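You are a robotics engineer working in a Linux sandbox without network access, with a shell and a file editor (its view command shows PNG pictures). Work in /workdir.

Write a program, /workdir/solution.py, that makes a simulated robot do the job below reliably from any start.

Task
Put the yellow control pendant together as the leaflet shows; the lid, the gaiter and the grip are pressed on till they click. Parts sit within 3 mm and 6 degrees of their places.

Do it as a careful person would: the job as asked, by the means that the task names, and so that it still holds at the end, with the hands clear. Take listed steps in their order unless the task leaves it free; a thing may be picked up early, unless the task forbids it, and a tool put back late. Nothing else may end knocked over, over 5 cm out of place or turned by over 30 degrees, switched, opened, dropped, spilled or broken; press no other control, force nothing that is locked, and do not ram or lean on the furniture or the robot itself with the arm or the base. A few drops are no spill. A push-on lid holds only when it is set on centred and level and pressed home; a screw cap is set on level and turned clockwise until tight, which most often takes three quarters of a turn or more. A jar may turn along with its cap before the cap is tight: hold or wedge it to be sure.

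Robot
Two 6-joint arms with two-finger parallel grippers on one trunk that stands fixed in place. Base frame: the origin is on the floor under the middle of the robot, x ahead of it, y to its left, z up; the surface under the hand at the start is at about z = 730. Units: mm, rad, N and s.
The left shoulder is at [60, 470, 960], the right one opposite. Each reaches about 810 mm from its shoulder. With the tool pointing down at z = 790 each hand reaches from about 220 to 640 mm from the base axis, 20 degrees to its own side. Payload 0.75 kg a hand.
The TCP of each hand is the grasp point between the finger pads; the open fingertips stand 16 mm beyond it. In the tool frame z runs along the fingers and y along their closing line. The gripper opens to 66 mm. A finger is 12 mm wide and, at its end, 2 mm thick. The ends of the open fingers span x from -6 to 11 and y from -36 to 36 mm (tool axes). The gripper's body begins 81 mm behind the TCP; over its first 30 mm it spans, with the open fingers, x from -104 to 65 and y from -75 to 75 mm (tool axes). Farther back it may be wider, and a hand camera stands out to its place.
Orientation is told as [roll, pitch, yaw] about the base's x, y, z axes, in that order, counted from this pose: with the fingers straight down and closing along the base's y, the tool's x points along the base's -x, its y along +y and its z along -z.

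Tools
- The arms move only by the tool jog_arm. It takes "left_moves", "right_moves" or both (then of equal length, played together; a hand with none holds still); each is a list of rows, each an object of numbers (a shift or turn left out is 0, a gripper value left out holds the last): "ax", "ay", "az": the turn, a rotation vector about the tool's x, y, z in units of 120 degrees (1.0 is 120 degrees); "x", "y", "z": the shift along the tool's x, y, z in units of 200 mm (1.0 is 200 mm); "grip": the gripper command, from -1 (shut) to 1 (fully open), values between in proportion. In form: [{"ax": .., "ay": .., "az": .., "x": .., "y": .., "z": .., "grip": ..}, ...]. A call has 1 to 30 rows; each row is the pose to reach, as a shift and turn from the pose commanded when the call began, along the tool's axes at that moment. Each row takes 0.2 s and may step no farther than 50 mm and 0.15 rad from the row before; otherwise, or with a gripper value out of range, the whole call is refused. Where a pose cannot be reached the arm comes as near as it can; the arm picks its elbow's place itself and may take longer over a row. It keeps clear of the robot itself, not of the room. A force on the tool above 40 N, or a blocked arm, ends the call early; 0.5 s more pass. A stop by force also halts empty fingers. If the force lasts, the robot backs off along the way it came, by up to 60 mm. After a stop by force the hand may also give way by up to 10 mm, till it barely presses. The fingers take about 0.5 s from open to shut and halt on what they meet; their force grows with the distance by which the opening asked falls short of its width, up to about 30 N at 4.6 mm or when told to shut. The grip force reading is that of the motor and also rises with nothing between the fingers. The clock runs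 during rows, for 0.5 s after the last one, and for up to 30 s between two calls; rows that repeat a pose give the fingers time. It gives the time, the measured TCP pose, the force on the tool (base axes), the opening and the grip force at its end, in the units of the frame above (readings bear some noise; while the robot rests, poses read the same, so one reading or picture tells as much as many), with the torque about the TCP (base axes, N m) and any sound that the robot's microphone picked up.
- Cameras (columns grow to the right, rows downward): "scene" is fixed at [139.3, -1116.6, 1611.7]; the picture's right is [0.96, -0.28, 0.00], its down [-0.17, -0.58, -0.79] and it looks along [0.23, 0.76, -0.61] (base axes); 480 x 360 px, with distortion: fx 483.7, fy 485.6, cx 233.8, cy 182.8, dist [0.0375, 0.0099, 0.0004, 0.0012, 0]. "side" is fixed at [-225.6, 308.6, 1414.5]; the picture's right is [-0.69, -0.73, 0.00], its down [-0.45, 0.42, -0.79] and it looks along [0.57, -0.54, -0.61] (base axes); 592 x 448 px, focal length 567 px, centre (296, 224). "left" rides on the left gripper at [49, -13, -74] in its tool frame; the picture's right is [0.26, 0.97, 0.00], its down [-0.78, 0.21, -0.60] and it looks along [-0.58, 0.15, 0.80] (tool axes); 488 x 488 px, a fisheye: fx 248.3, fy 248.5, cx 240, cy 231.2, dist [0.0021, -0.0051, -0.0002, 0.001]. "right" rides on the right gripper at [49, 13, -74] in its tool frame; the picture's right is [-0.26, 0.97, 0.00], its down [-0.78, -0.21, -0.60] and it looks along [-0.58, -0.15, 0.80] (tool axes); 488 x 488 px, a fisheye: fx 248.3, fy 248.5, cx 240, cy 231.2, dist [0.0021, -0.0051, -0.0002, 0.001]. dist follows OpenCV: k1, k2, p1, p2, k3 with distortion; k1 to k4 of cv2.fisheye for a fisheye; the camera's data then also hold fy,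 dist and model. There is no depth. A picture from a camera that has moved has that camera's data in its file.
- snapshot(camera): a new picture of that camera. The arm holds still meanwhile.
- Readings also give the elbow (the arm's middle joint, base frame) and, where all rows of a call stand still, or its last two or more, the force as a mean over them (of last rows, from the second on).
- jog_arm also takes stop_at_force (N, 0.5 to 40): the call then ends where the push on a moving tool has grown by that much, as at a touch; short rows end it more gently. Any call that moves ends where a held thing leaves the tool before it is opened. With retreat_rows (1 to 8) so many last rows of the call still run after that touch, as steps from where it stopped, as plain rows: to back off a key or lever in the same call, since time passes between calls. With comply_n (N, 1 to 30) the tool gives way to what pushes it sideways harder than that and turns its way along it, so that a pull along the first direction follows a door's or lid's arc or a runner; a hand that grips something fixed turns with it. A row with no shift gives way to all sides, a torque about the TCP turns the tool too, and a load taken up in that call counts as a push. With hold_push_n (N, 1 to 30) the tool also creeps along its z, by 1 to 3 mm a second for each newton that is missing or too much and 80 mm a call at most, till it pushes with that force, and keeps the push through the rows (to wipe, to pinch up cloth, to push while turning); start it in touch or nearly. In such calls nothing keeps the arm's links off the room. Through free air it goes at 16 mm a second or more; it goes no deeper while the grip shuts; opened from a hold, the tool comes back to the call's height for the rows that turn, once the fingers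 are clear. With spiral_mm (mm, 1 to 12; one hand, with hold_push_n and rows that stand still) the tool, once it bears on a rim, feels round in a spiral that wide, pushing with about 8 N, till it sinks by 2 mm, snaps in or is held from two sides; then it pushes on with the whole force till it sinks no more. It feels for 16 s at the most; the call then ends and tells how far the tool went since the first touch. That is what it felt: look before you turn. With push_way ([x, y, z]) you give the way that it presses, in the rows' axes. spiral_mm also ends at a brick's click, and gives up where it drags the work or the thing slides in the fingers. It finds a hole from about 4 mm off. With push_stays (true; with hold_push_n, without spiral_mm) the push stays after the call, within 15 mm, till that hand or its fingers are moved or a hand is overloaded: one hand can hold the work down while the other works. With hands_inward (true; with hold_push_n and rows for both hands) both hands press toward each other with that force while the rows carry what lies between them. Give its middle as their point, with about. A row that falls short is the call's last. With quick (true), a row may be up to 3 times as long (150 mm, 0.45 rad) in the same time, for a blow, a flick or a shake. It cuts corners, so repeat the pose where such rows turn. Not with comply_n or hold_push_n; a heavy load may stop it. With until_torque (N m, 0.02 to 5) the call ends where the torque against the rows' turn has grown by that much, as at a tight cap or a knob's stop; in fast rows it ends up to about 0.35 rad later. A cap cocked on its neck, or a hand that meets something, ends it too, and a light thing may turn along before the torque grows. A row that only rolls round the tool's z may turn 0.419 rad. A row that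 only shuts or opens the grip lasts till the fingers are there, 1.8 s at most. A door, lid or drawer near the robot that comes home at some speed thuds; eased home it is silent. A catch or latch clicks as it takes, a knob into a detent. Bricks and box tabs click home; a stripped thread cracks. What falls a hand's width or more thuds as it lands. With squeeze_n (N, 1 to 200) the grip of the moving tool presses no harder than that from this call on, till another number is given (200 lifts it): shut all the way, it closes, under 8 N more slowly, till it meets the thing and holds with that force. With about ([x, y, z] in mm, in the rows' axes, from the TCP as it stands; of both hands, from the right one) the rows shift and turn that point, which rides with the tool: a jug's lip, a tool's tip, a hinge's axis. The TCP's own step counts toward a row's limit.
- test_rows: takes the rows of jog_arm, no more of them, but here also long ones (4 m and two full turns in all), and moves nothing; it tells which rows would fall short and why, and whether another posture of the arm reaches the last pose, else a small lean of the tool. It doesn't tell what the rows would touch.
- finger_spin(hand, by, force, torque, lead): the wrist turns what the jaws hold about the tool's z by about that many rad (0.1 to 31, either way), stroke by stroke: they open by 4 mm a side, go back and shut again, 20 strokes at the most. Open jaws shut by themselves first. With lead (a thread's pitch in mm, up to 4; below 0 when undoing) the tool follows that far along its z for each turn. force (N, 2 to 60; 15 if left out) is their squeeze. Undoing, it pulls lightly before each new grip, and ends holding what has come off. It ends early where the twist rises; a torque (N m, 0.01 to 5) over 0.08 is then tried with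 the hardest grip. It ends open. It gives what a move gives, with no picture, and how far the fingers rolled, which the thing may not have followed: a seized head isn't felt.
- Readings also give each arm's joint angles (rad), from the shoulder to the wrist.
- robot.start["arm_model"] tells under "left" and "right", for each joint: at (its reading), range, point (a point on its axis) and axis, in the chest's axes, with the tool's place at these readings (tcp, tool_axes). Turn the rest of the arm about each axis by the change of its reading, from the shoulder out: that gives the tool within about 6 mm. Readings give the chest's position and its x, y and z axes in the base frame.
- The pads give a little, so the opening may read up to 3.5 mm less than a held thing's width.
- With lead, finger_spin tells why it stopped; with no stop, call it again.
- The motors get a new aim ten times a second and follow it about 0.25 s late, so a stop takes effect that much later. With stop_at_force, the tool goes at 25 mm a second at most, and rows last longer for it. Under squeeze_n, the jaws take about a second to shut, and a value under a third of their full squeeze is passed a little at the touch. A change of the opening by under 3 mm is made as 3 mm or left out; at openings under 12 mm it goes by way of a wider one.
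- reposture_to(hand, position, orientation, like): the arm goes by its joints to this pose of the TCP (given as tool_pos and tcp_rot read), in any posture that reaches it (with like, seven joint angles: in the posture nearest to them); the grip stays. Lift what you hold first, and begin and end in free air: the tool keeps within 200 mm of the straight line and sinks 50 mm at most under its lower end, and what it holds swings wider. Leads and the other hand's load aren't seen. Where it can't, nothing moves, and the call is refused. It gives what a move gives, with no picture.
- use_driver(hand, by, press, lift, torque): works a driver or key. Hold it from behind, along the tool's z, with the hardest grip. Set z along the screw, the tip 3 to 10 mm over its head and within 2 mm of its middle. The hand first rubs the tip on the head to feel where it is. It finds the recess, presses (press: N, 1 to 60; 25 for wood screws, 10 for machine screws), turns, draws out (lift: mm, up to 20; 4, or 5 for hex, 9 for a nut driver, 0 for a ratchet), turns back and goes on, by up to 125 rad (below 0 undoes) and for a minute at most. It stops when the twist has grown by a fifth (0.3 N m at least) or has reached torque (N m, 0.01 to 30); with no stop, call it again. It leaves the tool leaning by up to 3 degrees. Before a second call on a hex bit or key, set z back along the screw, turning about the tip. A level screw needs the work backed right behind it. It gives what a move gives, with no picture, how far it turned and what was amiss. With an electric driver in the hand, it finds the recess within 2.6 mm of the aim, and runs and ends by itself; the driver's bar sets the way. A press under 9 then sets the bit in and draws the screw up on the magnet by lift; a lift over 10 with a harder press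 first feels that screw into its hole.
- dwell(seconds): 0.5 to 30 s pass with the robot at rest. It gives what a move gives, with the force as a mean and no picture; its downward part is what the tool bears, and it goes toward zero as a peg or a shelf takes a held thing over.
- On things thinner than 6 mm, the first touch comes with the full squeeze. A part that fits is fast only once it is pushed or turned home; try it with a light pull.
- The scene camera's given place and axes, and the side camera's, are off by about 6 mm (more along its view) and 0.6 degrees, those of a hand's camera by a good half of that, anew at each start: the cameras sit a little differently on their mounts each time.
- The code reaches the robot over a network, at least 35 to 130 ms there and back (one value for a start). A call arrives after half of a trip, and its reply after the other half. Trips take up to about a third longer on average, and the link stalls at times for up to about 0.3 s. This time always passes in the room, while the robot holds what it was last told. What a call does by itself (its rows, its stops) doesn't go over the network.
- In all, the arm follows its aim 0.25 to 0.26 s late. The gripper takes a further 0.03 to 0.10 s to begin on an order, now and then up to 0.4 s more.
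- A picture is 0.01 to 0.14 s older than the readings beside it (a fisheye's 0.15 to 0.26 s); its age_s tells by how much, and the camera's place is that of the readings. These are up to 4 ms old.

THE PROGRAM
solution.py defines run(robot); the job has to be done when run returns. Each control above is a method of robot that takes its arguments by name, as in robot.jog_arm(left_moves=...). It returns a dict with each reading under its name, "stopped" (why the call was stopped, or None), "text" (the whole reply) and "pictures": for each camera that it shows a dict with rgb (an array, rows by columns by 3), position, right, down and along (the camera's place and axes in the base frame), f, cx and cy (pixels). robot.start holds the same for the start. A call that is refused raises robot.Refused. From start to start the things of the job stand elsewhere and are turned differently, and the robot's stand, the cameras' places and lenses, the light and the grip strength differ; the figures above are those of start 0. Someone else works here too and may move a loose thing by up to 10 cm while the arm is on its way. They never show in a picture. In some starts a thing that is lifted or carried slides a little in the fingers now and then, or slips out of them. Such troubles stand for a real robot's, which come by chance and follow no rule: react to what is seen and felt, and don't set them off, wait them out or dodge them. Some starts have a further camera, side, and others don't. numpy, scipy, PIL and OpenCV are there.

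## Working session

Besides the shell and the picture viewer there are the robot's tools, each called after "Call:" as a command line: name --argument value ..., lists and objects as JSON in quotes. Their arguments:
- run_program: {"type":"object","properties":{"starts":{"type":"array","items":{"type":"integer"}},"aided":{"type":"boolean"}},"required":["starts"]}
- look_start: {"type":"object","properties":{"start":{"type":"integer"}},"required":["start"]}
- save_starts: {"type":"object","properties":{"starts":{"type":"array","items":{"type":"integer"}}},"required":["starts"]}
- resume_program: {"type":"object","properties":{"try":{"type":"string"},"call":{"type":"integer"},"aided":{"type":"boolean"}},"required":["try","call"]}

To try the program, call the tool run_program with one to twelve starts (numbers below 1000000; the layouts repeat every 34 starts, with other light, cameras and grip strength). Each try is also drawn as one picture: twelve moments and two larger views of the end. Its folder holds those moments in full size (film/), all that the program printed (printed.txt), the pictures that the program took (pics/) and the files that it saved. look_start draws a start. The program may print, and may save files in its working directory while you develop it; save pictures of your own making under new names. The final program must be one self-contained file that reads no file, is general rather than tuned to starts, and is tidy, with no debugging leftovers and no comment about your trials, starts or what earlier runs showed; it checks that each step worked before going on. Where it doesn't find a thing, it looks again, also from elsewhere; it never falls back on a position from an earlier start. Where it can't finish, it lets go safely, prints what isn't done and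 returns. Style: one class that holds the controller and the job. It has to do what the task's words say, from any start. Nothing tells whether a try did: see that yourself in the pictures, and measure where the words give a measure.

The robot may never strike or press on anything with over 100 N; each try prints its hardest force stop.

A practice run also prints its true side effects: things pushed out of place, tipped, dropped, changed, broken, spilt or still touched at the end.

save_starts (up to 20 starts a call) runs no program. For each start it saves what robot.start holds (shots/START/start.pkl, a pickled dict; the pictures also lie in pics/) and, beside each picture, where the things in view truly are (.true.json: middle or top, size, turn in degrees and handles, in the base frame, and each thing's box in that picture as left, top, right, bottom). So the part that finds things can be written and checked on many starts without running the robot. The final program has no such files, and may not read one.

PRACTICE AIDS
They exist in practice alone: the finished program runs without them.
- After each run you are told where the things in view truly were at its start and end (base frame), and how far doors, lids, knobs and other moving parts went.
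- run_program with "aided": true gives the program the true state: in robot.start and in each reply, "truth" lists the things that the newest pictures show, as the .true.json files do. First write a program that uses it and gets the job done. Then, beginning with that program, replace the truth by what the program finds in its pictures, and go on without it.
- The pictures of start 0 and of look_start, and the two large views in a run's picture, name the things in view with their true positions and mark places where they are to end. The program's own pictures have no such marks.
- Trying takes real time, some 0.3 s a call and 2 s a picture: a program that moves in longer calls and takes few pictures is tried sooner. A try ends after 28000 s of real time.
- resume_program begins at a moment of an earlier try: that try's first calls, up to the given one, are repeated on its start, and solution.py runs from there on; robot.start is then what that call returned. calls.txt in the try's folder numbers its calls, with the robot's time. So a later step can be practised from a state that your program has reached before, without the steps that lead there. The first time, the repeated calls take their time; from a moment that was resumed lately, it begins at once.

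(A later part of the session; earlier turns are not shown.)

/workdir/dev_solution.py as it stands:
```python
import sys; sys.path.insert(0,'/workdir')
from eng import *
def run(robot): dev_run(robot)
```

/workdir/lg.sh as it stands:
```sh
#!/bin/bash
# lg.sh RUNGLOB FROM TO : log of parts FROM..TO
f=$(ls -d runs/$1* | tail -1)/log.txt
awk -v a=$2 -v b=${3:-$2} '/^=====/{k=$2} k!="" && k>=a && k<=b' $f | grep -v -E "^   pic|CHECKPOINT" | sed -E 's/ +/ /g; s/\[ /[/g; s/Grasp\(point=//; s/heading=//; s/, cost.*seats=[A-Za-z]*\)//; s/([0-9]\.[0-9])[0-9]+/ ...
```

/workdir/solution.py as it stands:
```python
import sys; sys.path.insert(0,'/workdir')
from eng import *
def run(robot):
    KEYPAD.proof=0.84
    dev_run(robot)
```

```bash
cd /workdir && cat src/f_ctl.py
```

```text
# ---------------------------------------------------------------- the controller and the job

ROW_UNITS = np.repeat([200.0, np.radians(120)], 3)
STIFFNESS = np.array([250e3, 280e3, 220e3, 75e3, 75e3, 75e3])
PARKS = {"left": (330, 300, 950), "right": (330, -330, 950)}
DETOUR = 1.0
# A fallen part is turned up by this much and then tips onto its foot.
RIGHTING = np.radians(72)
# An upward force above this tells that the hand bears on something.
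BEARING = 3.2
# How widely a part that catches is rubbed about, try by try.
RUBS = (1.8, 2.5, 3.5, 4.5, 5, 6, 6, 6)
PRESSES = (12, 20, 26, 31, 35, 50)
SIGHT = unit([-0.25, 0, 0.97])
# Places to look at, in a first and a second sweep of the table.
SWEEPS = ([(540, 130), (320, 110), (290, -120), (540, -120), (540, -420), (290, -400)],
          [(430, 230), (620, 40), (250, 20), (420, -30), (620, -270), (420, -520), (230, -260), (420, -270)])
# Views of the case that tell an arm's errors: the distance, the hand's lean, the side that it leans to, and its roll.
CASE_VIEWS = {"right": [(260, 0, 0, -0.7), (220, 0, 0, 0.8), (200, 0.5, 0, 0), (200, 0.45, 1.5, -1.5), (200, 0.45, -1.5, 1.5),
                        (200, 0.3, 3.1, -2.3)],
              "left": [(330, 0.5, 0, 0), (330, 0.6, 0, 1.2), (330, 0.6, 0, -1.2)]}
SEAT_VIEWS = [(170, 0.45, 1.5, -1.2), (170, 0.45, -1.5, 1.2), (170, 0.4, 0, 0)]
# How far a pose may be off, in shifts and turns.
UNSURE, SEATED, ASKEW = (15, 15, 15, 0.08, 0.08, 0.08), (1, 1, 1, 0.02, 0.02, 0.02), (6, 6, 5, 0.12, 0.12, 0.1)
DROPPED, CLOSE_UP = (8, 8, 12, 0.25, 0.25, 0.15), (4, 4, 3, 0, 0, 0)
HELD, SLID = (1.5, 0.3, 0.7, 0.005, 0.04, 0.015), (5, 0.4, 5, 0.006, 0.25, 0.02)
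# A part that is held by a round key may also spin, and a long one may swing.
SPIN, SWINGS = np.array([0, 0, 0, 0.015, 0, 0.07]), (0.35, -0.35, 0.7, -0.7)
NEAR, FAR = (8, 5, 3, 1.5), (20, 14, 9, 6, 4, 2.5, 1.5)


class Trouble(Exception):
    """A step did not go as it should."""


class PendantJob:
    """Puts the control pendant together."""

    def __init__(self, robot):
        self.robot, self.reply, self.clicked, self.phase = robot, robot.start, False, 0
        self.left, self.right = Arm("left", robot.start), Arm("right", robot.start)
        self.arms = self.right, self.left
        self.case, self.leaflet, self.table = Thing(CASE), Thing(LEAFLET), None
        self.case_doubted = False
        board, lid = Thing(BOARD, self.case, (0, 0, 28)), Thing(LID, self.case, (0, 0, 41))
        self.parts = [*(Thing(GROMMET, self.case, (x, 0, 26)) for x in (-90, 90)),
                      *(Thing(DAMPER, self.case, (x, 0, 16)) for x in (-POST, POST)),
                      board,
                      Thing(KEYPAD, board, (KEYS, 0, 2)),
                      Thing(GASKET, self.case, (0, 0, 44)),
                      lid,
                      Thing(GAITER, lid, (STICK, 0, 11)),
                      Thing(COLLAR, lid, (STICK, 0, 14)),
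                      Thing(GRIP, board, (STICK, 0, 60))]
        self.things = sorted([self.case, self.leaflet, Thing(REST), *self.parts], key=lambda thing: PLAINEST.index(thing.kind))

    def scene(self, *without):
        """The things on the table whose places are known, as solids and poses."""
        return [(thing.solids, thing.pose) for thing in self.things if thing.pose is not None and thing not in without]

    def surroundings(self, thing):
        """All that may hide a thing: the other things and what the hands hold."""
        return self.scene(thing) + [(arm.load.thing.solids, arm.pose @ arm.load.pose) for arm in self.arms if arm.load]

    # ------------------------------------------------------------ moving

    def jog(self, arm, aims, grip=None, **options):
        """Send the arm through some commanded poses, in steps that fit a row; tells whether it got through them."""
        aims = [between for last, aim in zip([arm.forward(arm.aim), *aims], aims) for between in stages(last, aim, 48, 0.143)]
        for first in range(0, len(aims), 30):
            origin, rows = arm.forward(arm.aim), []
            for aim in aims[first:first + 30]:
                change = (gap(origin, aim) / ROW_UNITS).round(7)
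                rows.append(dict(zip(("x", "y", "z", "ax", "ay", "az"), change.tolist())))
                if grip is not None:
                    rows[-1]["grip"] = float(np.clip(2 * grip / OPEN - 1, -1, 1))
            try:
                self.reply = self.robot.jog_arm(**{arm.side + "_moves": rows}, **options)
            except self.robot.Refused as refusal:
                raise Trouble(f"a move of the {arm.side} arm was refused") from refusal
            stopped = self.reply["stopped"]
            arm.read(self.reply)
            arm.aim = arm.reading if stopped else arm.solve(aim)
            for sound in re.findall(r"\b(snap|click|pop)", self.reply["text"]):
                self.clicked = sound != "pop"
            if arm.load and (arm.opening < 2 or "left the tool" in (stopped or "")):
                thing, place = arm.load.thing, arm.pose
                self.note('SLIP', thing.kind.name, arm.pose[:3, 3])
                self.let_go(arm, 30)
                thing.lose(place)
                raise Trouble(f"the {thing.kind.name} slipped out of the fingers")
            if stopped:
                return False
        return True

    def steer(self, arm, aims, **options):
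        """Move the joints' aims through some values, in steps that fit a row."""
        poses, last = [], arm.aim
        for aim in aims:
            probes = [arm.forward(q) for q in np.linspace(last, aim, 7)]
            steps = [gap(a, b) for a, b in zip(probes, probes[1:])]
            count = int(6 * max(max(norm(s[:3]) / 42, norm(s[3:]) / 0.125) for s in steps)) + 1
            poses += [arm.forward(q) for q in np.linspace(last, aim, count + 1)[1:]]
            last = aim
        return self.jog(arm, poses + poses[-1:], **options)

    def follow(self, arm, path, **options):
        """Move through some joint angles in free air, making up for the joints' sag and play."""
        rest, play = arm.reading + arm.sag(arm.reading), arm.play(arm.reading)
        arm.aim = np.clip(arm.aim, rest - 1.4 * play, rest + 1.4 * play)
        slack, last, aims = (arm.aim - rest) / play, arm.angles, []
        for q in path:
            slack = np.where(np.abs(q - last) > 0.002, np.sign(q - last), slack)
            aims.append(q - arm.error(q) + arm.sag(q) + slack * arm.play(q))
            last = q
        if not self.steer(arm, aims, **options):
            raise Trouble(f"the {arm.side} arm was stopped on its way")

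    def glide(self, arm, target, **options):
        """Go along a straight line to a near pose."""
        self.follow(arm, [arm.nearest(pose) for pose in stages(arm.pose, target, 12, 0.1)], **options)

    def shifted_aim(self, arm, shift):
        """The commanded pose, not turned, that shifts the tool by so much in base axes."""
        origin, place = arm.forward(arm.aim), arm.pose[:3, 3]
        effects = [arm.forward(arm.angles + arm.solve(shifted(origin, 0.1 * e)) - arm.aim)[:3, 3] - place for e in np.eye(3)]
        return shifted(origin, np.linalg.solve(np.transpose(effects), 0.1 * np.asarray(shift, float)))

    def slide(self, arm, shift, pace=8.0, **options):
        """Go on by a shift without turning; the joints keep their play if it continues the last move."""
        origin, goal = arm.forward(arm.aim), self.shifted_aim(arm, shift)
        shares = np.linspace(0, 1, int(norm(shift) / pace) + 2)[1:]
        return self.jog(arm, [shifted(origin, (goal - origin)[:3, 3] * s) for s in [*shares, 1]], **options)

    def swing(self, arm, aim):
        """Come to a commanded pose from above and from one side, so that the play is always taken up alike."""
        q = arm.solve(aim)
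        back = (2 * arm.play(q) + [0.004, 0.008, 0.006, 0, 0, 0]) * [-1, -1, -arm.elbow_way, 0, 0, 0]

        def away(shares):
            return shifted(aim, arm.wrist(q + back * [*shares, 0, 0, 0]) - arm.wrist(q))

        shares = [(0, 1, 0), (1, 1, 1), (1, 1, 1), (0.3, 1, 0.3), (0, 1, 0), (0, 0.5, 0), (0, 0.15, 0), (0, 0, 0), (0, 0, 0)]
        if not self.jog(arm, [away(s) for s in shares]):
            raise Trouble(f"the {arm.side} arm was stopped on its way")

    def settle(self, arm, target, near=0.4, square=0.009):
        """Bring the tool to a pose in free air, ready to go straight down from it."""
        q = arm.solve(target)
        arm.elbow_way = 1 if arm.wrist(q)[2] - 8 > arm.shoulder[2] else -1
        aim = q - arm.error(q) + arm.sag(q) + arm.play(q) * [1, 1, arm.elbow_way, 0, -1, 0]
        self.follow(arm, [arm.solve(shifted(target, 6 * UP))])
        self.swing(arm, arm.forward(aim))
        for _ in range(6):
            miss = gap(arm.pose, target)
            if norm(miss[:3]) < near and norm(miss[3:]) < square:
                break
            self.correct(arm, target, square)

    def correct(self, arm, target, square=0.009):
        """One step toward a near pose; a small turn is left out, since turning unsettles the wrist."""
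        if norm(gap(arm.pose, target)[3:]) > square:
            self.swing(arm, arm.forward(arm.aim + arm.solve(target) - arm.angles))
        else:
            self.swing(arm, self.shifted_aim(arm, (target - arm.pose)[:3, 3]))

    def wiggle(self, arm, origin, size):
        """Rub the tool's tip to and fro in all directions round a commanded pose, and twist it a little."""
        aims = []
        for row in range(1, 28):
            self.phase += 1
            shift = size * np.sin(row * np.pi / 3) * about_z(0.125 * self.phase)[:, 0]
            aims.append(arm.rocked(origin, shift, 0.004 * size * np.sin(0.73 * self.phase) * (row < 27)))
        return self.jog(arm, aims + [origin])

    def stand_room(self, arm, pose, opening):
        """How far the hand would keep from the robot's own stand, which the arm judges by its readings."""
        q, points = arm.solve(pose), np.vstack([HAND_POINTS, finger_points(round(opening))])
        return off_stand(np.vstack([apply(pose, points), apply(arm.forward(q - arm.error(q) + arm.sag(q)), points)]))

    def room_at(self, arm, pose, scene):
        """How far the hand and its load would be from the things and the stand at a pose."""
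        hand = apply(pose, np.vstack([HAND_POINTS, finger_points(round(arm.opening))]))
        room = min(clearance(hand, scene), self.stand_room(arm, pose, arm.opening) + 14)
        return min(room, clearance(arm.load.points(pose), scene), off_stand(arm.load.points(pose)) + 6) if arm.load else room

    def headroom(self, tool, opening, least, room):
        """How high over a pose, from some height on, the fingers first have so much room."""
        points, scene = apply(tool, finger_points(round(opening))), self.scene()
        return next((rise for rise in np.arange(least, least + 45, 3) if clearance(points + rise * UP, scene, room) >= room), least)

    def travel(self, arm, target, **options):
        """Go up, across and down to a pose, high enough to clear all things; a load is kept low, and out from under the stand."""
        start, scene = arm.pose, self.scene()

        def leg(pose, height, inward):
            out = max(0, 18 - off_stand(arm.load.points(pose))) if arm.load else 0
            rise, clear = height - pose[2, 3], shifted(pose, [out, 0, 0])
            return ([arm.nearest(pose), arm.nearest(clear)] * (out > 0)
                    + [arm.nearest(shifted(clear, UP * rise * s), inward * s ** 3) for s in np.linspace(0, 1, int(rise / 25) + 2)])

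        ways, lowest = [], max(start[2, 3], target[2, 3], TABLE_HEIGHT + (0 if arm.load else 120))
        for rise, inward in ((0, 0), (20, 0), (45, 0), (70, 0), (100, 0), (45, 60), (100, 70), (130, 140), (200, 200)):
            up, down = leg(start, lowest + rise, inward), leg(target, lowest + rise, inward)[::-1]
            across = np.linspace(up[-1], down[0], int(np.abs(up[-1] - down[0]) @ [600, 600, 300, 200, 200, 100] / 25) + 2)
            ways.append((min(self.room_at(arm, arm.forward(q), scene) for q in across), [*up[1:], *down]))
            if ways[-1][0] > 20:
                break
        path = best_of(ways)[1]
        self.note('travel', arm.side, target[:3, 3], len(ways), best_of(ways)[0])
        self.follow(arm, path, **options)
        if differ(arm.pose, arm.forward(path[-1]), 12, 0.08):
            self.note('SHORT', gap(arm.pose, arm.forward(path[-1])), path[-1])
            self.follow(arm, path[-1:])
            if differ(arm.pose, arm.forward(path[-1]), 12, 0.08):
                raise Trouble(f"the {arm.side} arm fell short")

    def park(self, arm):
        if norm(arm.pose[:3, 3] - PARKS[arm.side]) > 30:
            self.travel(arm, frame(PARKS[arm.side], TOOL_DOWN), grip=OPEN)

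    def make_way(self, arm):
        self.park(self.left if arm is self.right else self.right)

    def press(self, arm, forces):
        """Push straight down with each of some forces in turn and ease off again; tells whether it clicked."""
        rest, lead = arm.aim, arm.rates(arm.angles).T @ -UP / STIFFNESS
        start = arm.pose  # dev
        for force in forces:
            done = self.steer(arm, np.linspace(arm.aim, rest + force * lead, 5)[1:])
            self.note('press', force, (arm.pose - start)[:3, 3], gap(start, arm.pose)[3:] * 1e3, arm.force, arm.opening)
            if self.clicked or not done:
                break
        clicked = self.clicked
        if done:
            self.steer(arm, np.linspace(arm.aim, rest, 4)[1:])
        self.note('eased', (arm.pose - start)[:3, 3], arm.force)
        return clicked

    def grip(self, arm, opening, **options):
        return self.jog(arm, [arm.forward(arm.aim)] * 3, grip=opening, **options)

    # ------------------------------------------------------------ looking

    def look(self, arm):
        """A picture of a hand's camera, with its true pose and with the fingers marked."""
        picture = Picture(self.robot.snapshot(camera=arm.side)["pictures"][arm.side])
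        picture.pose = arm.pose @ arm.mount
        picture.hide(fingers(round(arm.opening)), arm.pose)
        return picture

    def view(self, arm, point, distance, tilt=0.0, side=0.0, roll=0.0):
        """A picture of a point from about the asked direction, or None if the arm can't get there."""
        outward, scene = about_z(bearing(arm.shoulder, point)), self.scene()
        for farther, extra in product((0, 30), sorted(np.arange(-0.3, 0.85, 0.1), key=abs)):
            axes = outward @ about_y(-extra) @ about_z(side) @ about_y(-tilt) @ about_z(roll - side) @ TOOL_DOWN
            tool = frame(point - axes @ (arm.mount[:3, 3] + (distance + farther) * SIGHT), axes)
            if arm.spare(tool) > 5 and arm.room(arm.solve(tool)) > 0.01 and self.room_at(arm, tool, scene) > 19:
                self.make_way(arm)
                self.travel(arm, tool)
                return self.look(arm)
        return None

    def sweep(self, spots, roll):
< truncated lines 267-279 >
..."How well a thing's edges agree with pictures at best, near some pose, and the pose at which they do."""
        prior = information_in(pose, spread or thing.kind.spread, pose[:3, 3])
        pose, agreement, _ = fit_shape(pictures, thing.solids, pose, prior, self.surroundings(thing), reaches)
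        return agreement, pose

    def support(self, thing, pictures, pose):
        """How well some pictures agree with a thing's pose, when each may be a little off on its own."""
        return np.mean([self.refit(thing, picture, pose, SEATED, NEAR[2:])[0] for picture in pictures])

    def guesses(self, thing, pictures, area, fallen=False):
        """Poses within an area at which pictures show a thing's colours; a fallen one may lie in any way and on other things."""
        kind, stances = thing.kind, [frame(UP * height) for height in thing.kind.rests]
        if fallen:
            stances = [shifted(stance, height * UP) for height in (0, 20, 45)
                       for stance in (frame(), *(kind.laid(fall.tipped()) for fall in kind.falls))]
        patterns = [Pattern(thing.solids, stance) for stance in stances]
        for picture in pictures:
            blind = (TABLE, GOLD, MIRROR, patterns[0].main) if fallen else range(len(PALETTE))
            backdrop = picture.backdrop(self.surroundings(thing), blind)
            for pattern, stance in zip(patterns, stances):
                turns = LEAFLET_TURNS if kind is LEAFLET else (0, 2 * np.pi / (1 if lean(stance) else kind.symmetry))
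                for score, place in pattern.match(picture, *backdrop, area, turns):
                    place = place if thing.pose is None or fallen else kind.turned_like(place, thing.pose)
                    for yaw in (0, np.pi) if kind in (BOARD, LID) and not lean(stance) else (0,):
                        yield score, picture, place @ frame(yaw=yaw) @ stance

    def candidates(self, thing, pictures, area, **how):
        """Poses that a thing may have within an area, each with how well its colours and its edges agree."""
        for score, picture, pose in self.guesses(thing, pictures, area):
            yield (score, 1.0, pose) if thing is self.leaflet else (score, *self.refit(thing, picture, pose, **how))

    def find(self, thing, pictures, **how):
        """Look for a thing all over some pictures; tells whether they show it."""
        area = LEAFLET_AREA if thing is self.leaflet else WORK_AREA
        found = self.candidates(thing, pictures, area, **how)
        confidence, pose = best_of((score * agreement, pose) for score, agreement, pose in found)
        self.note('find', thing.kind.name, confidence, None if pose is None else self.versus(thing, pose))
        if confidence > thing.kind.sure:
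            thing.pose = pose
        return confidence > thing.kind.sure

    def locate(self, thing, picture, **how):
        """Find a thing again, where it was or nearby; tells whether the picture shows it."""
        agreement, pose = self.refit(thing, picture, thing.pose, **how)
        first = agreement  # dev
        if agreement < 0.72:
            found = self.candidates(thing, [picture], thing.pose[:2, 3] + [[-130], [130]], **how)
            agreement, pose = best_of([(agreement, pose), *((fit - 0.08, other) for score, fit, other in found
                                                           if score * fit > 0.7 * thing.kind.sure)])
        self.note('locate', thing.kind.name, first, agreement, gap(thing.pose, pose) * [1, 1, 1, 1e3, 1e3, 1e3])
        if agreement > 0.3:
            thing.pose = pose
        return agreement > 0.3

    def review(self, picture, *without, within=300):
        """Follow up things that a picture should show and does not; tells whether one has moved."""
        moved = False
        for thing in self.things:
            if thing.pose is None or thing in (self.leaflet, *without) or norm(thing.pose[:3, 3] - picture.pose[:3, 3]) > within:
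                continue
            if picture.shows(picture.project(apply(thing.pose, thing.kind.points))).mean() > 0.7:
                before = thing.pose
                if self.refit(thing, picture, before)[0] < 0.3 and self.locate(thing, picture):
                    moved |= differ(before, thing.pose, 10, 0.3)
        return moved

    def search(self, things, near=None):
        """Look for some things, first at a likely place and then all over the table; gives those still missing."""
        for spots, roll in zip(([] if near is None else [near[:2]], *SWEEPS), (0, 0, 0.9)):
            if things and spots:
                pictures = self.sweep(spots, roll)
                things = [thing for thing in things if not self.find(thing, pictures)]
        return things

    def fit_fallen(self, thing, pictures, guesses):
        """For the likeliest guesses of a fallen part: the score, how well pictures agree, and the pose that is fitted to them."""
        points = thing.kind.points
        for score, source, guess in sorted(guesses, key=lambda guess: -guess[0])[:20]:
            grounded = int(apply(guess, points)[:, 2].min() < TABLE_HEIGHT + 10)
            for spread, reaches, handicap in [(ON_TABLE, NEAR, 0)] * grounded + [(DROPPED, FAR, 0.1)]:
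                pose = self.refit(thing, pictures or source, guess, spread, reaches)[1]
                if min(clearance(apply(pose, points), self.scene(thing)), apply(pose, points)[:, 2].min() - TABLE_HEIGHT) > -4:
                    yield score, self.support(thing, pictures or [source], pose) - handicap, pose

    def examine(self, thing, place):
        """Look from three sides at a place where a fallen part may lie; tells whether it does."""
        for arm in sorted(self.arms, key=lambda arm: norm(place - arm.shoulder) + 150 * (arm is self.left)):
            pictures = [picture for view in SEAT_VIEWS if (picture := self.view(arm, place, *view))]
            if len(pictures) > 1:
                guesses = list(self.guesses(thing, pictures, place[:2] + [[-60], [60]], True))
                if norm((place - thing.goal[:3, 3])[:2]) < 30:
                    guesses += [(1.0, None, pose) for pose in (thing.goal, *thing.perches)]
                agreement, pose = best_of(fit[1:] for fit in self.fit_fallen(thing, pictures, guesses))
                self.note('examine', thing.kind.name, agreement, None if pose is None else self.versus(thing, pose))
                thing.pose = pose if agreement > 0.25 + thing.kind.sure / 2 else None
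                break
        return thing.pose is not None

    def recover(self, thing):
        """Find a part that was dropped or has gone: in its seat, where it was last, or anywhere on the table."""
        if norm((thing.lost_at - thing.goal[:3, 3])[:2]) < 30 and self.examine(thing, thing.goal[:3, 3]):
            return
        for spots, roll in zip(([thing.lost_at[:2]], *SWEEPS), (0, 0, 0.9)):
            fits = self.fit_fallen(thing, None, self.guesses(thing, self.sweep(spots, roll), WORK_AREA, True))
            tried = []
            for score, agreement, pose in sorted(fits, key=lambda fit: -fit[0] * fit[1]):
                if score * agreement > 0.3 * thing.kind.sure and all(norm(pose[:2, 3] - place) > 50 for place in tried):
                    self.note('suspect', thing.kind.name, score, agreement, self.versus(thing, pose))
                    tried.append(pose[:2, 3])
                    if len(tried) <= 2 and self.examine(thing, pose[:3, 3]):
                        return
        raise Trouble(f"the {thing.kind.name} was not found")

    def see_load(self, arm, picture):
        """Fit the pose of a held part, which may have slid or swung in the fingers; tells whether it still sits well."""
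        load, kind, firm = arm.load, arm.load.thing.kind, abs(arm.opening - arm.load.seen_at) < 0.8
        held, spin = arm.pose @ load.pose, SPIN * (kind is KEYPAD)
        moved = [shifted(held, -drop * UP) for drop in (8, 16, 26, 38)]
        if kind in (BOARD, LID):
            moved += [arm.pose @ frame(FINGERTIP, about_y(angle)) @ frame(-FINGERTIP) @ load.pose for angle in SWINGS]
        solids, best, clear, found = load.shape(arm.opening), 0.25, False, None
        for guess, spread, reaches, handicap in ((held, HELD, NEAR[-2:], 0), (held, HELD + spin, NEAR, 0.1 * firm),
                                                 *((guess, SLID + spin, FAR, 0.08 + 0.17 * firm) for guess in (held, *moved))):
            if best + handicap > 0.9 or guess is not held and best > 0.4:
                break
            pose, agreement, _ = fit_shape(picture, solids, guess, information_in(load.pose, spread, FINGERTIP), self.scene(), reaches)
            if agreement - handicap > best and not differ(guess, pose, 14, 0.6):
                best, clear, found = agreement - handicap, agreement > 0.55 or not firm, inverse(arm.pose) @ pose
        self.note('load', best, clear, None if found is None else gap(load.pose, found) * [1, 1, 1, 1e3, 1e3, 1e3], arm.opening)
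        if not clear:
            return firm and (found is not None or kind is not LID)
        load.pose, load.seen_at = found, arm.opening
        return not differ(held, arm.pose @ found, np.inf, 0.3)

    def see_on_work(self, thing, pictures):
        """Fit the pose of a part that lies in its seat or near it; gives how well the pictures agree."""
        kind = thing.kind
        fits = [self.refit(thing, pictures, thing.goal, SEATED)]
        seated = self.support(thing, pictures, fits[0][1])
        self.note('SEAT', kind.name, len(pictures), fits[0][0], seated, gap(thing.goal, fits[0][1]) * [1, 1, 1, 1e3, 1e3, 1e3], kind.apart(fits[0][1], thing.goal), self.versus(thing))
        for guess in (thing.pose, *thing.perches) if fits[0][0] < 0.75 and len(pictures) > 1 else ():
            agreement, pose = self.refit(thing, pictures, guess, ASKEW, FAR)
            self.note('  perch', agreement, self.support(thing, pictures, pose), kind.apart(pose, thing.goal)) if agreement > fits[0][0] else 0
            rests = abs(clearance(apply(pose, kind.points), self.scene(thing))) < 3
            if rests and not differ(guess, pose, 25, 0.7) and self.support(thing, pictures, pose) > seated + 0.06:
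                fits.append((agreement - 0.12, pose))
        thing.pose = best_of(fits)[1]
        return self.support(thing, pictures, thing.pose)

    # ------------------------------------------------------------ getting ready

    def find_fingers(self, arm):
        """Learn the seat of a hand's camera from the outline of its fingers."""
        information = np.diag(MOUNT_SPREAD ** -2.0)
        for opening in (24, OPEN):
            self.grip(arm, opening)
            picture = self.look(arm)
            picture.hidden[:HAND_ROW] = 0
            tool, _, information = fit_shape(picture, fingers(round(arm.opening)), arm.pose, information, reaches=FAR)
            arm.mount = inverse(tool) @ picture.pose
            self.note('fingers', arm.side, _, arm.mount[:3, 3])
        arm.finger_sighting = inverse(arm.mount), surety(information, [0.3, 0.3, 0.3, 0.005, 0.005, 0.005])

    def calibrate(self):
        """Fit both arms' offsets, their cameras' seats and the case's pose to all sightings; gives the misfit that is left."""
        def misfits(change):
            case = self.case.pose @ step(change[:6])
            return np.r_[case[2, :2] / 0.001, (case[2, 3] - TABLE_HEIGHT) / 0.5,
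                         self.right.misfits(change[6:18], case), self.left.misfits(change[18:], case)]

        scale = np.repeat([1, 0.01, *2 * [0.01, 0.01, 1, 0.01]], 3)
        fit = least_squares(misfits, np.zeros(30), x_scale=scale, ftol=1e-3, max_nfev=20)
        self.case.pose = self.case.pose @ step(fit.x[:6])
        for arm, change in zip(self.arms, np.split(fit.x[6:], 2)):
            arm.offsets, arm.mount = arm.offsets + change[:6], arm.mount @ step(change[6:])
        self.note('calib', np.degrees(self.right.offsets), np.degrees(self.left.offsets), self.case.pose[:3, 3], np.degrees(heading(self.case.pose)), fit.fun.std())
        return fit.fun.std()

    @staticmethod
    def label_evidence(picture, pose):
        """Above zero if a picture shows the label on the case's front wall or a bare back wall; below zero the other way round."""
        evidence = 0.0
        for sign, turned in zip((1, -1), CASE.turns):
            wall = pose @ turned
            middle, beside = apply(wall, LABEL), apply(wall, LABEL + np.sign(LABEL) * [50, 0, 0])
            facing, pixels = unit(middle - picture.pose[:3, 3]) @ wall[:3, 1], picture.project(np.stack([middle, beside]))
            paler = np.diff(tone(picture.sample(pixels))[..., 2], axis=0)[0]
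            evidence += sign * np.mean((paler - 0.3) * picture.shows(pixels).all(0) * (facing - 0.15).clip(0))
        return evidence

    def learn_arms(self):
        """Learn the arms' errors and the case's pose from views of the case; tells whether these agree."""
        for spot in [(430, -170), *SWEEPS[0][::-1]]:
            pictures = self.sweep([spot], 0)
            self.find(self.leaflet, pictures)
            if self.find(self.case, pictures, spread=UNSURE, reaches=FAR):
                break
        else:
            return False
        label = 0.0
        for arm in self.arms:
            for view in CASE_VIEWS[arm.side]:
                picture, expected = self.view(arm, apply(self.case.pose, 30 * UP), *view), self.case.pose
                if picture and self.locate(self.case, picture, spread=UNSURE, reaches=FAR):
                    seen, _, information = fit_shape(picture, CASE.solids, self.case.pose, UNSURE, reaches=NEAR[2:])
                    arm.sightings.append((arm.reading, inverse(picture.pose) @ seen, surety(information, [0.2] * 3 + [0.0015] * 3)))
                    label += self.label_evidence(picture, seen)
                    self.case.pose = expected
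                    if self.calibrate() > 2.6:
                        return False
        self.note('label', label)
        self.case.pose = self.case.pose @ CASE.turns[int(label < 0)]
        return len(self.right.sightings) >= 4 and len(self.left.sightings) >= 2 and abs(label) > 0.02

    def get_ready(self):
        """Learn the robot's own errors, and find all the things."""
        for arm in self.arms[::-1]:
            self.park(arm)
            self.find_fingers(arm)
        mounts = [arm.mount for arm in self.arms]
        for _ in range(4):
            for arm, mount in zip(self.arms, mounts):
                arm.offsets, arm.mount, arm.sightings = np.zeros(6), mount, []
            if self.learn_arms():
                break
        else:
            raise Trouble("the case was not seen clearly")
        self.search([thing for thing in self.things if thing is not self.case])
        feet = np.vstack([apply(pose, skin(solids, 50)) for solids, pose in self.scene()])
        self.table = np.percentile(feet[feet[:, 2] < TABLE_HEIGHT + 14, :2], (0, 100), 0).clip((STAND_FRONT + 10, -np.inf))
```

```bash
cd /workdir && cat src/g_plan.py && (timeout 500 python t9.py 6 15 19 28)
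```

```text
    # ------------------------------------------------------------ planning

    def pose_cost(self, arm, tool, opening, above, scene):
        """How awkward it is to work at a pose and to come down to it; infinite where that can't be done."""
        if tool[2, 2] > -0.6:
            return np.inf
        top = shifted(tool, above * UP)
        spare = min(arm.spare(tool), arm.spare(top))
        room = min(arm.room(arm.solve(tool)), arm.room(arm.solve(top))) if spare > 0 else -1
        if room < 0:
            return np.inf
        tips, hand = apply(tool, finger_points(round(opening))), apply(tool, HAND_POINTS)
        tip_room = clearance(tips, scene, 6)
        hand_room = min(clearance(hand, scene, 25), hand[:, 2].min() - TABLE_HEIGHT)
        stand_room = self.stand_room(arm, tool, opening)
        if tip_room < 0.3 or hand_room < 6 or stand_room < 5:
            return np.inf
        return (max(0, 1 - stand_room / 20) ** 2 + max(0, 1 - spare / 30) ** 2 + max(0, 1 - room / 0.3) ** 2
                + (1 - tip_room / 6) ** 2 * 1.5 + (1 - hand_room / 25) ** 2)

    def ways(self, arm, turns, pose, holds, scene, above=25, margins=(3, 8), skews=SKEWS[:1]):
        """For each hold that the arm can have on a part at a pose: its cost, the part's turn and the fingers' margin."""
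        found = {}
        for hold in holds:
            width, skewed = hold.grasp.width, [turn @ hold.pose @ skew @ inverse(hold.pose) for turn in turns for skew in skews]
            options = [(self.pose_cost(arm, pose @ turn @ hold.pose, width + 2 * margin, above, scene) - margin / 25, turn, margin)
                       for turn in skewed for margin in {min(margin, (OPEN - width) / 2) for margin in margins}]
            for cost, turn, margin in sorted(options, key=lambda option: option[0]):
                if cost < np.inf and clearance(apply(pose @ turn @ hold.pose, finger_points(round(width))), scene, 1) > -1:
                    found[hold] = cost, turn, margin
                    break
        return found

    def picks(self, turns, pose, holds, scene):
        """The ways in which each arm can take a part; only if there are none may the hand come at it askew."""
        starts = {arm: self.ways(arm, turns, pose, holds, scene) for arm in self.arms}
        if any(starts.values()):
            return starts
        return {arm: self.ways(arm, turns, pose, holds, scene, 15, (3,), SKEWS) for arm in self.arms}

    @staticmethod
    def moves(arm, first, last, spot=None):
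        """The plans for all holds that suit both ends of a move."""
        return [Plan(hold.cost + first[hold][0] + last[hold][0], arm, hold, first[hold][2], first[hold][1], last[hold][1], spot)
                for hold in first if hold in last]

    def free_spots(self, thing, scene, margin=7):
        """Poses in which a part can stand on the table, clear of other things; the handiest come first."""
        kind, (low, high) = thing.kind, self.table
        cells, eye = grid(low - 4, high + 4, 2), UP * 1e4
        depth = cast(scene, eye, unit(lifted(cells, TABLE_HEIGHT) - eye).reshape(-1, 3))[0].reshape(cells.shape[:2])
        room = 2 * ndimage.distance_transform_edt(np.isinf(depth)) * np.all((cells >= low) & (cells <= high), -1)
        places, found = grid(low, high, 12).reshape(-1, 2), []
        for yaw in np.arange(0, 2 * np.pi / kind.symmetry - 0.01, np.pi / 12):
            index = ((places[:, None] + (kind.bulk @ about_z(yaw).T)[:, :2] - cells[0, 0]) / 2).round()
            least = ndimage.map_coordinates(room.T, np.moveaxis(index, -1, 0), order=0).min(1)
            costs = np.linalg.norm(places - RELAY, axis=1) / 400 + (1 - least / 25).clip(0) ** 2
            found += [(cost, frame([*place, TABLE_HEIGHT], yaw=yaw)) for cost, place in zip(costs[least > margin], places[least > margin])]
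        given = []
        for _, spot in sorted(found, key=lambda pair: pair[0]):
            mark = np.r_[spot[:2, 3], 70 * spot[:2, 0]]
            if not given or np.linalg.norm(given - mark, axis=1).min() > 26:
                given.append(mark)
                yield spot

    def plan_rescue(self, thing):
        """A move that brings a part, just as it lies, from where none of its usual holds fits to a free spot."""
        kind, scene = thing.kind, self.scene(thing)
        for (depth, margin), arm in product(((3, 2.5), (0.5, 1.5), (-1.5, 1)), self.arms):
            starts = self.ways(arm, [frame()], thing.pose, kind.loose_holds(thing.pose, depth), scene, 15, (margin,))
            best = sorted(starts, key=lambda hold: hold.cost + starts[hold][0])[:8]
            self.note('rescue', depth, arm.side, len(starts))
            for spot in islice(self.free_spots(thing, scene, 14), 40) if best else ():
                plans = self.moves(arm, starts, self.ways(arm, kind.laid_like(thing.pose), spot, best, scene, margins=(4,)), spot)
                if plans:
                    return cheapest(plans)
        raise Trouble(f"the {kind.name} is out of reach")

    def plan_righting(self, thing):
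        """The next move of a fallen part: onto its foot if that can be done, or else to lie where it can."""
        kind, scene = thing.kind, self.scene(thing)
        fall, turned = min(product(kind.falls, kind.turns), key=lambda pair: lean(thing.pose @ pair[1] @ inverse(pair[0].tipped())))
        if not any(self.picks([turned], thing.pose, fall.holds, scene).values()):
            return self.plan_rescue(thing)
        spots = list(islice(self.free_spots(thing, scene, 10), 60))

        def tippings(pose, less, places):
            starts = self.picks([turned], pose, fall.holds, scene)
            rests, plans = [turn @ kind.laid(fall.tipped(less)) for turn in kind.turns[::kind.symmetry // 12 or 1]], []
            for spot, rest, arm in product(places, rests, self.arms):
                for plan in self.moves(arm, starts[arm], self.ways(arm, [rest], spot, starts[arm], scene, margins=(4,)), spot):
                    plan.cost += (np.arccos(-(rest @ plan.hold.pose)[2, 2]) / 0.6) ** 2 + cramped(spot @ rest, kind, scene)
                    plans.append(plan)
                if len(plans) > 150:
                    break
            return sorted(plans, key=lambda plan: plan.cost)

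        for plan in tippings(thing.pose, RIGHTING, spots):
            return plan
        for spot in spots:
            for plan in {plan.last_turn.tobytes(): plan for plan in tippings(thing.pose, 0, [spot])[::-1]}.values():
                onward = tippings(spot @ plan.last_turn @ inverse(turned), RIGHTING, spots[:8])
                if onward and onward[0].cost < 6:
                    return plan
        return self.plan_rescue(thing)

    def plan(self, thing):
        """The next move of a part: to its seat if an arm can do that well, or else to a better spot on the table.

        A part that leans may have to be set down leaning, to tip onto its foot there.
        """
        kind, scene = thing.kind, self.scene(thing)
        if kind.falls and lean(thing.pose) > 0.9:
            return self.plan_righting(thing)

        def ways(arm, pose, holds, **how):
            return self.ways(arm, kind.turns, pose, holds, scene, **how)

        usable = [hold for hold in thing.holds if not (thing.snagged and hold.grasp.seats)]
        starts = self.picks(kind.turns, thing.pose, usable, scene)
        seats = ways(self.right, shifted(thing.goal, kind.drop * UP), [hold for hold in thing.holds if hold.grasp.seats],
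                     above=min(kind.hover + 8, 65), margins=(1.5,))
        if not seats:
            raise Trouble(f"the seat of the {kind.name} is out of reach")
        ideal = min(hold.cost + way[0] for hold, way in seats.items())
        plans, rests = self.moves(self.right, starts[self.right], seats), [kind.turns]
        if lean(thing.pose) > 0.15:
            rests.append([kind.laid(frame(yaw=-heading(thing.pose)) @ frame(axes=thing.pose[:3, :3]))])
        for tried, spot in enumerate(self.free_spots(thing, scene) if any(starts.values()) else ()):
            if plans and cheapest(plans).cost < ideal + DETOUR + tried / 40:
                break
            firsts = [plan for arm, turns in product(self.arms, rests)
                      for plan in self.moves(arm, starts[arm], self.ways(arm, turns, spot, starts[arm], scene, margins=(3,)), spot)]
            for plan in firsts:
                plan.cost += 2 * (lean(plan.last_turn) > 0.15)
            if firsts:
                first = cheapest(firsts)
                onward = [plan.cost for plan in self.moves(self.right, ways(self.right, spot, seats), seats)]
                if first.arm is self.left and min(onward, default=9) > ideal + 2:
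                    onward += [ideal + DETOUR + 1 + hold.cost + way[0] for hold, way in ways(self.right, spot, thing.holds).items()]
                if onward:
                    first.cost += min(onward) + DETOUR + cramped(spot, kind, scene)
                    plans.append(first)
        return cheapest(plans) if plans else self.plan_rescue(thing)
6 18s sket rw54,0:1.5/26
15 25s 
19 28s 
28 21s sket rw54,0:1.6/26
```

```bash
cd /workdir && cat t9.py && ./lg.sh 053_start299 5 | grep -n -E "TROUBLE|PLAN|SEAT|wiggle|lined|SLIP|BAD" | cut -c1-220 | head -70
```

```text
from eng import *
import time,sys
T=pickle.load(open('truth_all.pkl','rb'))
class R: pass
def job(s):
    r=R(); r.start=pickle.load(open(f'shots/{s}/start.pkl','rb')); J=PendantJob(r); fill(J,T[s]); J.note=lambda *a:None
    feet = np.vstack([apply(pose, skin(solids, 50)) for solids, pose in J.scene()]); feet = feet[feet[:, 2] < TABLE_HEIGHT + 14, :2]
    J.table = np.percentile(feet,(0,100),0).clip((STAND_FRONT + 10, -np.inf)); return J
if __name__=='__main__':
  for s in (map(int,sys.argv[1:]) if sys.argv[1:] else range(34)):
    J=job(s); out=[]; t0=time.time()
    for p in J.parts:
        o=p.kind.name[-4:]
        try:
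            for k in range(3):
                pl=J.plan(p); o+=' %s%s%.1f/%d'%(pl.arm.side[0],'w%d,%d:'%(pl.hold.grasp.width,pl.hold.grasp.point[0]) if p.kind is GASKET or not pl.hold.grasp.seats else '',pl.cost,round(np.degrees(lean(pl.hold.pose@frame(axes=TOOL_DOWN)))))
                if not k: c0=pl.cost
                if pl.spot is None: break
                p.pose=pl.spot; o+='>(%d,%d,%d)'%(*pl.spot[:2,3],np.degrees(heading(pl.spot)))
            if k>1 or pl.cost>1.5 or k and c0>2.5: out.append(o)
        except Trouble as e: out.append(o+' XXX '+str(e)[:10])
        p.pose=p.goal
    print(s,'%.0fs'%(time.time()-t0),' | '.join(out),flush=True)
2:[514.5] PLAN keypad right -0.2 (12, 0, 15.5) 16 10 None
14:[571.4] lined up [0.1 0.3 7.3] [3.7 0.4 4.3]
24:[585.2] wiggle 1 [-0.3 0.0 -0.5] [-1.1 -0.8 2.5] 14.5
28:[590.8] SEAT keypad 1 0.8 0.8 [-0.2 0.0 0.9 -4.7 2.9 -1.2] 1.1 TRUE [-0.7 -0.8 0.5] yaw 0 tilt 0 at [501.0, -70.0, 774.0]
31:[595.6] SEAT keypad 2 0.8 0.7 [-0.0 -0.2 0.7 4.8 -1.0 -0.2 ] 0.8 TRUE [-0.7 -0.8 0.5] yaw 0 tilt 0 at [501.0, -70.0, 774.0]
34:[602.5] SEAT keypad 3 0.7 0.7 [-0.1 -0.1 0.5 13.7 0.4 -1.3] 0.8 TRUE [-0.7 -0.8 0.5] yaw 0 tilt 0 at [501.0, -70.0, 774.0]
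35:[602.5] TROUBLE the keypad lies askew TRUE [-0.7 -0.8 0.5] yaw 0 tilt 0 at [501.0, -70.0, 774.0]
36:[602.5] PLAN keypad right -0.0 (12, 0, 15.5) 16 10.1 None
48:[650.0] lined up [0.0 -0.4 6.9] [5.4 -1.0 -9.0]
55:[660.0] wiggle 1 [-0.0 0.9 5.2] [-3.4 -1.9 4.7] 14.5
58:[666.9] wiggle 2 [0.0 1.6 5.2] [0. 0.3 4.2] 14.5
62:[674.8] wiggle 3 [-0.0 -0.1 5.1] [1. 1.7 5.7] 14.5
65:[681.7] wiggle 4 [0. 0.1 4.9] [3.9 3. 3.9] 14.5
69:[689.6] wiggle 5 [0.2 0.0 4.6] [1.2 1.2 4. ] 14.5
73:[697.5] wiggle 6 [0.0 -0.2 4.2] [3.1 1. 8.3] 14.5
76:[704.4] wiggle 7 [0.5 0.7 4.1 ] [0.1 0.1 5.1] 14.5
80:[712.2] wiggle 8 [0.1 -0.7 3.9] [-0.3 -0.3 1.4] 14.5
87:[723.0] lined up [-0.2 0.0 8.2] [-4.5 4.8 -1.3]
98:[739.2] wiggle 1 [0.2 -1.2 4.2] [2.7 0.3 4.3] 14.5
102:[746.0] wiggle 2 [0.6 -1.0 3.8] [0.6 0.3 5.2] 14.5
106:[752.8] wiggle 3 [0.6 -0.5 4.0] [1.1 0.2 3. ] 14.5
113:[763.6] wiggle 4 [1.0 1.3 3.7] [3.9 2.2 6.5] 14.5
116:[770.4] wiggle 5 [0.8 0.9 4.0] [2.7 0.4 3.5] 14.5
120:[778.3] wiggle 6 [1.6 -0.0 3.8] [4.1 2.3 5.3] 14.5
123:[785.2] wiggle 7 [0.6 -3.0 3.6] [3.1 -1.5 5.8] 14.5
126:[792.1] wiggle 8 [0.6 0.5 3.8 ] [3.7 0.9 5.7] 14.5
132:[815.4] lined up [-0.5 -0.2 6.5] [-1.5 -1.2 0.5]
139:[826.3] wiggle 1 [1.4 1.5 3.6] [2.4 0.3 3.3] 14.5
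150:[840.3] wiggle 2 [0.3 -0.9 3.7] [2.9 1.4 3.9] 14.5
154:[848.1] wiggle 3 [0.4 -0.8 3.6] [2.7 1.3 2.9] 14.5
158:[856.0] wiggle 4 [1.2 0.4 3.7] [3.3 0.5 6.1] 14.5
161:[862.9] wiggle 5 [0.0 -0.2 3.7] [0.8 -1.7 1.6] 14.5
166:[872.0] wiggle 6 [0.7 -0.0 3.7] [2.8 1.1 8.5] 14.5
169:[878.9] wiggle 7 [0.4 0.1 3.5] [2.6 -0.3 4.1] 14.5
173:[886.8] wiggle 8 [0.5 -0.2 3.5] [-0.9 -1.3 6.6] 14.5
176:[886.8] TROUBLE the keypad does not go into its seat TRUE [-1.9 4.1 11.5] yaw -14 tilt 39 at [505.0, -69.0, 785.0]
188:[933.1] PLAN keypad right -0.2 (12, 0, 15.5) 16 10.0 None
202:[1006.7] lined up [0.3 0.2 8.6] [1.1 0.4 3.4]
213:[1019.9] SEAT keypad 1 0.7 0.7 [0.5 -0.2 0.7 -10.3 4.0 6.5] 1.1 TRUE [0.3 0.2 0.5] yaw 1 tilt 0 at [501.0, -71.0, 774.0]
216:[1025.0] SEAT keypad 2 0.7 0.7 [0.7 -0.2 1.4 -4.8 6.4 0.5] 1.8 TRUE [0.3 0.2 0.5] yaw 1 tilt 0 at [501.0, -71.0, 774.0]
219:[1031.7] SEAT keypad 3 0.7 0.7 [0.4 -0.3 0.9 -3.9 10.0 4.7] 1.4 TRUE [0.3 0.2 0.5] yaw 1 tilt 0 at [501.0, -71.0, 774.0]
```

```bash
cd /workdir && ./lg.sh 053_start299 5 | sed -n 36,66p | cut -c1-220; ./lg.sh 053_start299 5 | sed -n 174,192p | cut -c1-220; cp dev_solution.py solution.py
```

```text
[602.5] PLAN keypad right -0.0 (12, 0, 15.5) 16 10.1 None
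[602.5] travel right [503.2 -84.6 827.9] 2 20.3
[612.1] locate keypad 0.7 0.7 [-0.7 0.7 3.4 -0.3 0.4 3.1]
[624.5] at grasp [0.0 -0.1 -0.2] [0.8 0.9 1.1]
[626.2] closed 14.5 15.9 [0.2 -0.0 -1.2] [1.1 0.1 4.6]
[627.6] load 0.6 True [-0.2 0.1 -0.6 3.8 -17.6 -3.3] 14.5
[627.6] travel right [503.8 -85.5 869.8] 1 30.0
[629.5] load 0.3 False [0.4 -0.6 -0.4 -7.0 -14.0 30.2] 14.5
[629.5] locate case 0.6 0.6 [-0.3 0.0 0.1 1.0 -0.8 0.8]
[646.2] load 0.3 False [0.0 0.4 -0.6 1.1 -22.9 -2.6] 14.5
[646.2] locate case 0.6 0.6 [0.0 0.1 0.7 -1.7 -0.4 1.2]
 WIDTH 361 right 14.5 -> 14.8 17.1 t 650.0
[650.0] lined up [0.0 -0.4 6.9] [5.4 -1.0 -9.0]
[651.1] step 1.1 [0.2 -0.2 6.1] [0.4 -0.1 1.2] 14.8 [-2.1 6.6 -0.6]
[652.1] step 1.1 [-0.1 -0.1 5.7] [-2.4 -2.4 2.7] 14.8 [-2.2 4.7 -1. ]
[653.1] step 1.1 [-0.1 -0.0 5.6] [-1.5 -1.9 3.4] 14.8 [-2.2 4.7 -1. ]
[653.1] load 0.3 False [-0.1 0.6 -0.7 -0.2 -22.8 -10.8] 14.8
[653.1] glance 0.6 [0.1 -0. -0.0 -1.3 -0.3 0.4]
 WIDTH 366 right 14.8 -> 14.5 16.8 t 660.0
[660.0] wiggle 1 [-0.0 0.9 5.2] [-3.4 -1.9 4.7] 14.5
[660.0] load 0.3 False [0.2 0.4 -0.9 -0.4 -23.9 -9.5 ] 14.5
[660.0] glance 0.6 [0.2 -0.1 0.0 -0.6 -1.1 -1.5]
[666.9] wiggle 2 [0.0 1.6 5.2] [0. 0.3 4.2] 14.5
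[667.9] step 0 [-0.0 1.7 5.2] [-0.6 0.5 4.5] 14.5 [-5.6 6.9 -2.0]
[667.9] load 0.3 False [0.0 0.3 -0.7 0.5 -15.8 -3.9] 14.5
[667.9] glance 0.6 [-0.1 -0.0 -0.1 -0.2 0.9 2.3]
[674.8] wiggle 3 [-0.0 -0.1 5.1] [1. 1.7 5.7] 14.5
[674.8] load 0.3 False [0.3 0.5 -0.9 1.4 -26.0 -1.5] 14.5
[674.8] glance 0.6 [0.1 0.1 0.0 1.0 -1.2 -0.8]
[681.7] wiggle 4 [0. 0.1 4.9] [3.9 3. 3.9] 14.5
[682.7] step 0.7 [0. 0.1 4.9] [-0.3 0.5 4. ] 14.5 [5.0 9.3 0.2]
[886.8] load 0.3 False [-0.1 -0.0 0.2 2.6 -0.5 10.2] 14.5
[886.8] glance 0.6 [0.2 0.0 0.0 0.0 -0.8 0.1]
[886.8] TROUBLE the keypad does not go into its seat TRUE [-1.9 4.1 11.5] yaw -14 tilt 39 at [505.0, -69.0, 785.0]
[886.8] travel right [322.3 -38.7 785.3] 3 24.1
 MOVED joystick board [504.0, -96.0, 796.0] -93.0 6 -> [500.0, -96.0, 795.0] -93.0 0
[898.6] load 0.2 False None 14.5
[906.2] aside [1.3 0.0 6.2] [-3.1 -5.4 10.5]
[909.2] travel right [307.6 -60.9 938.5] 1 30.0
 MOVED rubber keypad [334.0, -41.0, 769.0] 167.0 34 -> [352.0, -41.0, 744.0] 172.0 0
[915.9] suspect keypad 0.7 0.7 err [5. 1. -1.] yaw 1 tilt 0/0
[915.9] travel right [389.8 -77.7 808.7] 1 30.0
[922.7] travel right [329.3 -8.2 813.3] 1 30.0
[928.7] travel right [349.3 -72.5 817.1] 1 30.0
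[933.1] examine keypad 0.6 err [3. 1. 0.] yaw 1 tilt 0/0
[933.1] PLAN keypad right -0.2 (12, 0, 15.5) 16 10.0 None
[933.1] travel right [343.1 -38.8 799.3] 1 30.0
[943.2] locate keypad 0.7 0.7 [-1.0 0.1 -0.5 -0.3 0.2 -3.0]
[965.7] at grasp [-0.3 -0.9 -0.7] [0. -0.3 0.9]
[968.5] closed 14.5 16.0 [0.0 -0.9 -1.5 ] [0.2 -0.3 1.8]
```

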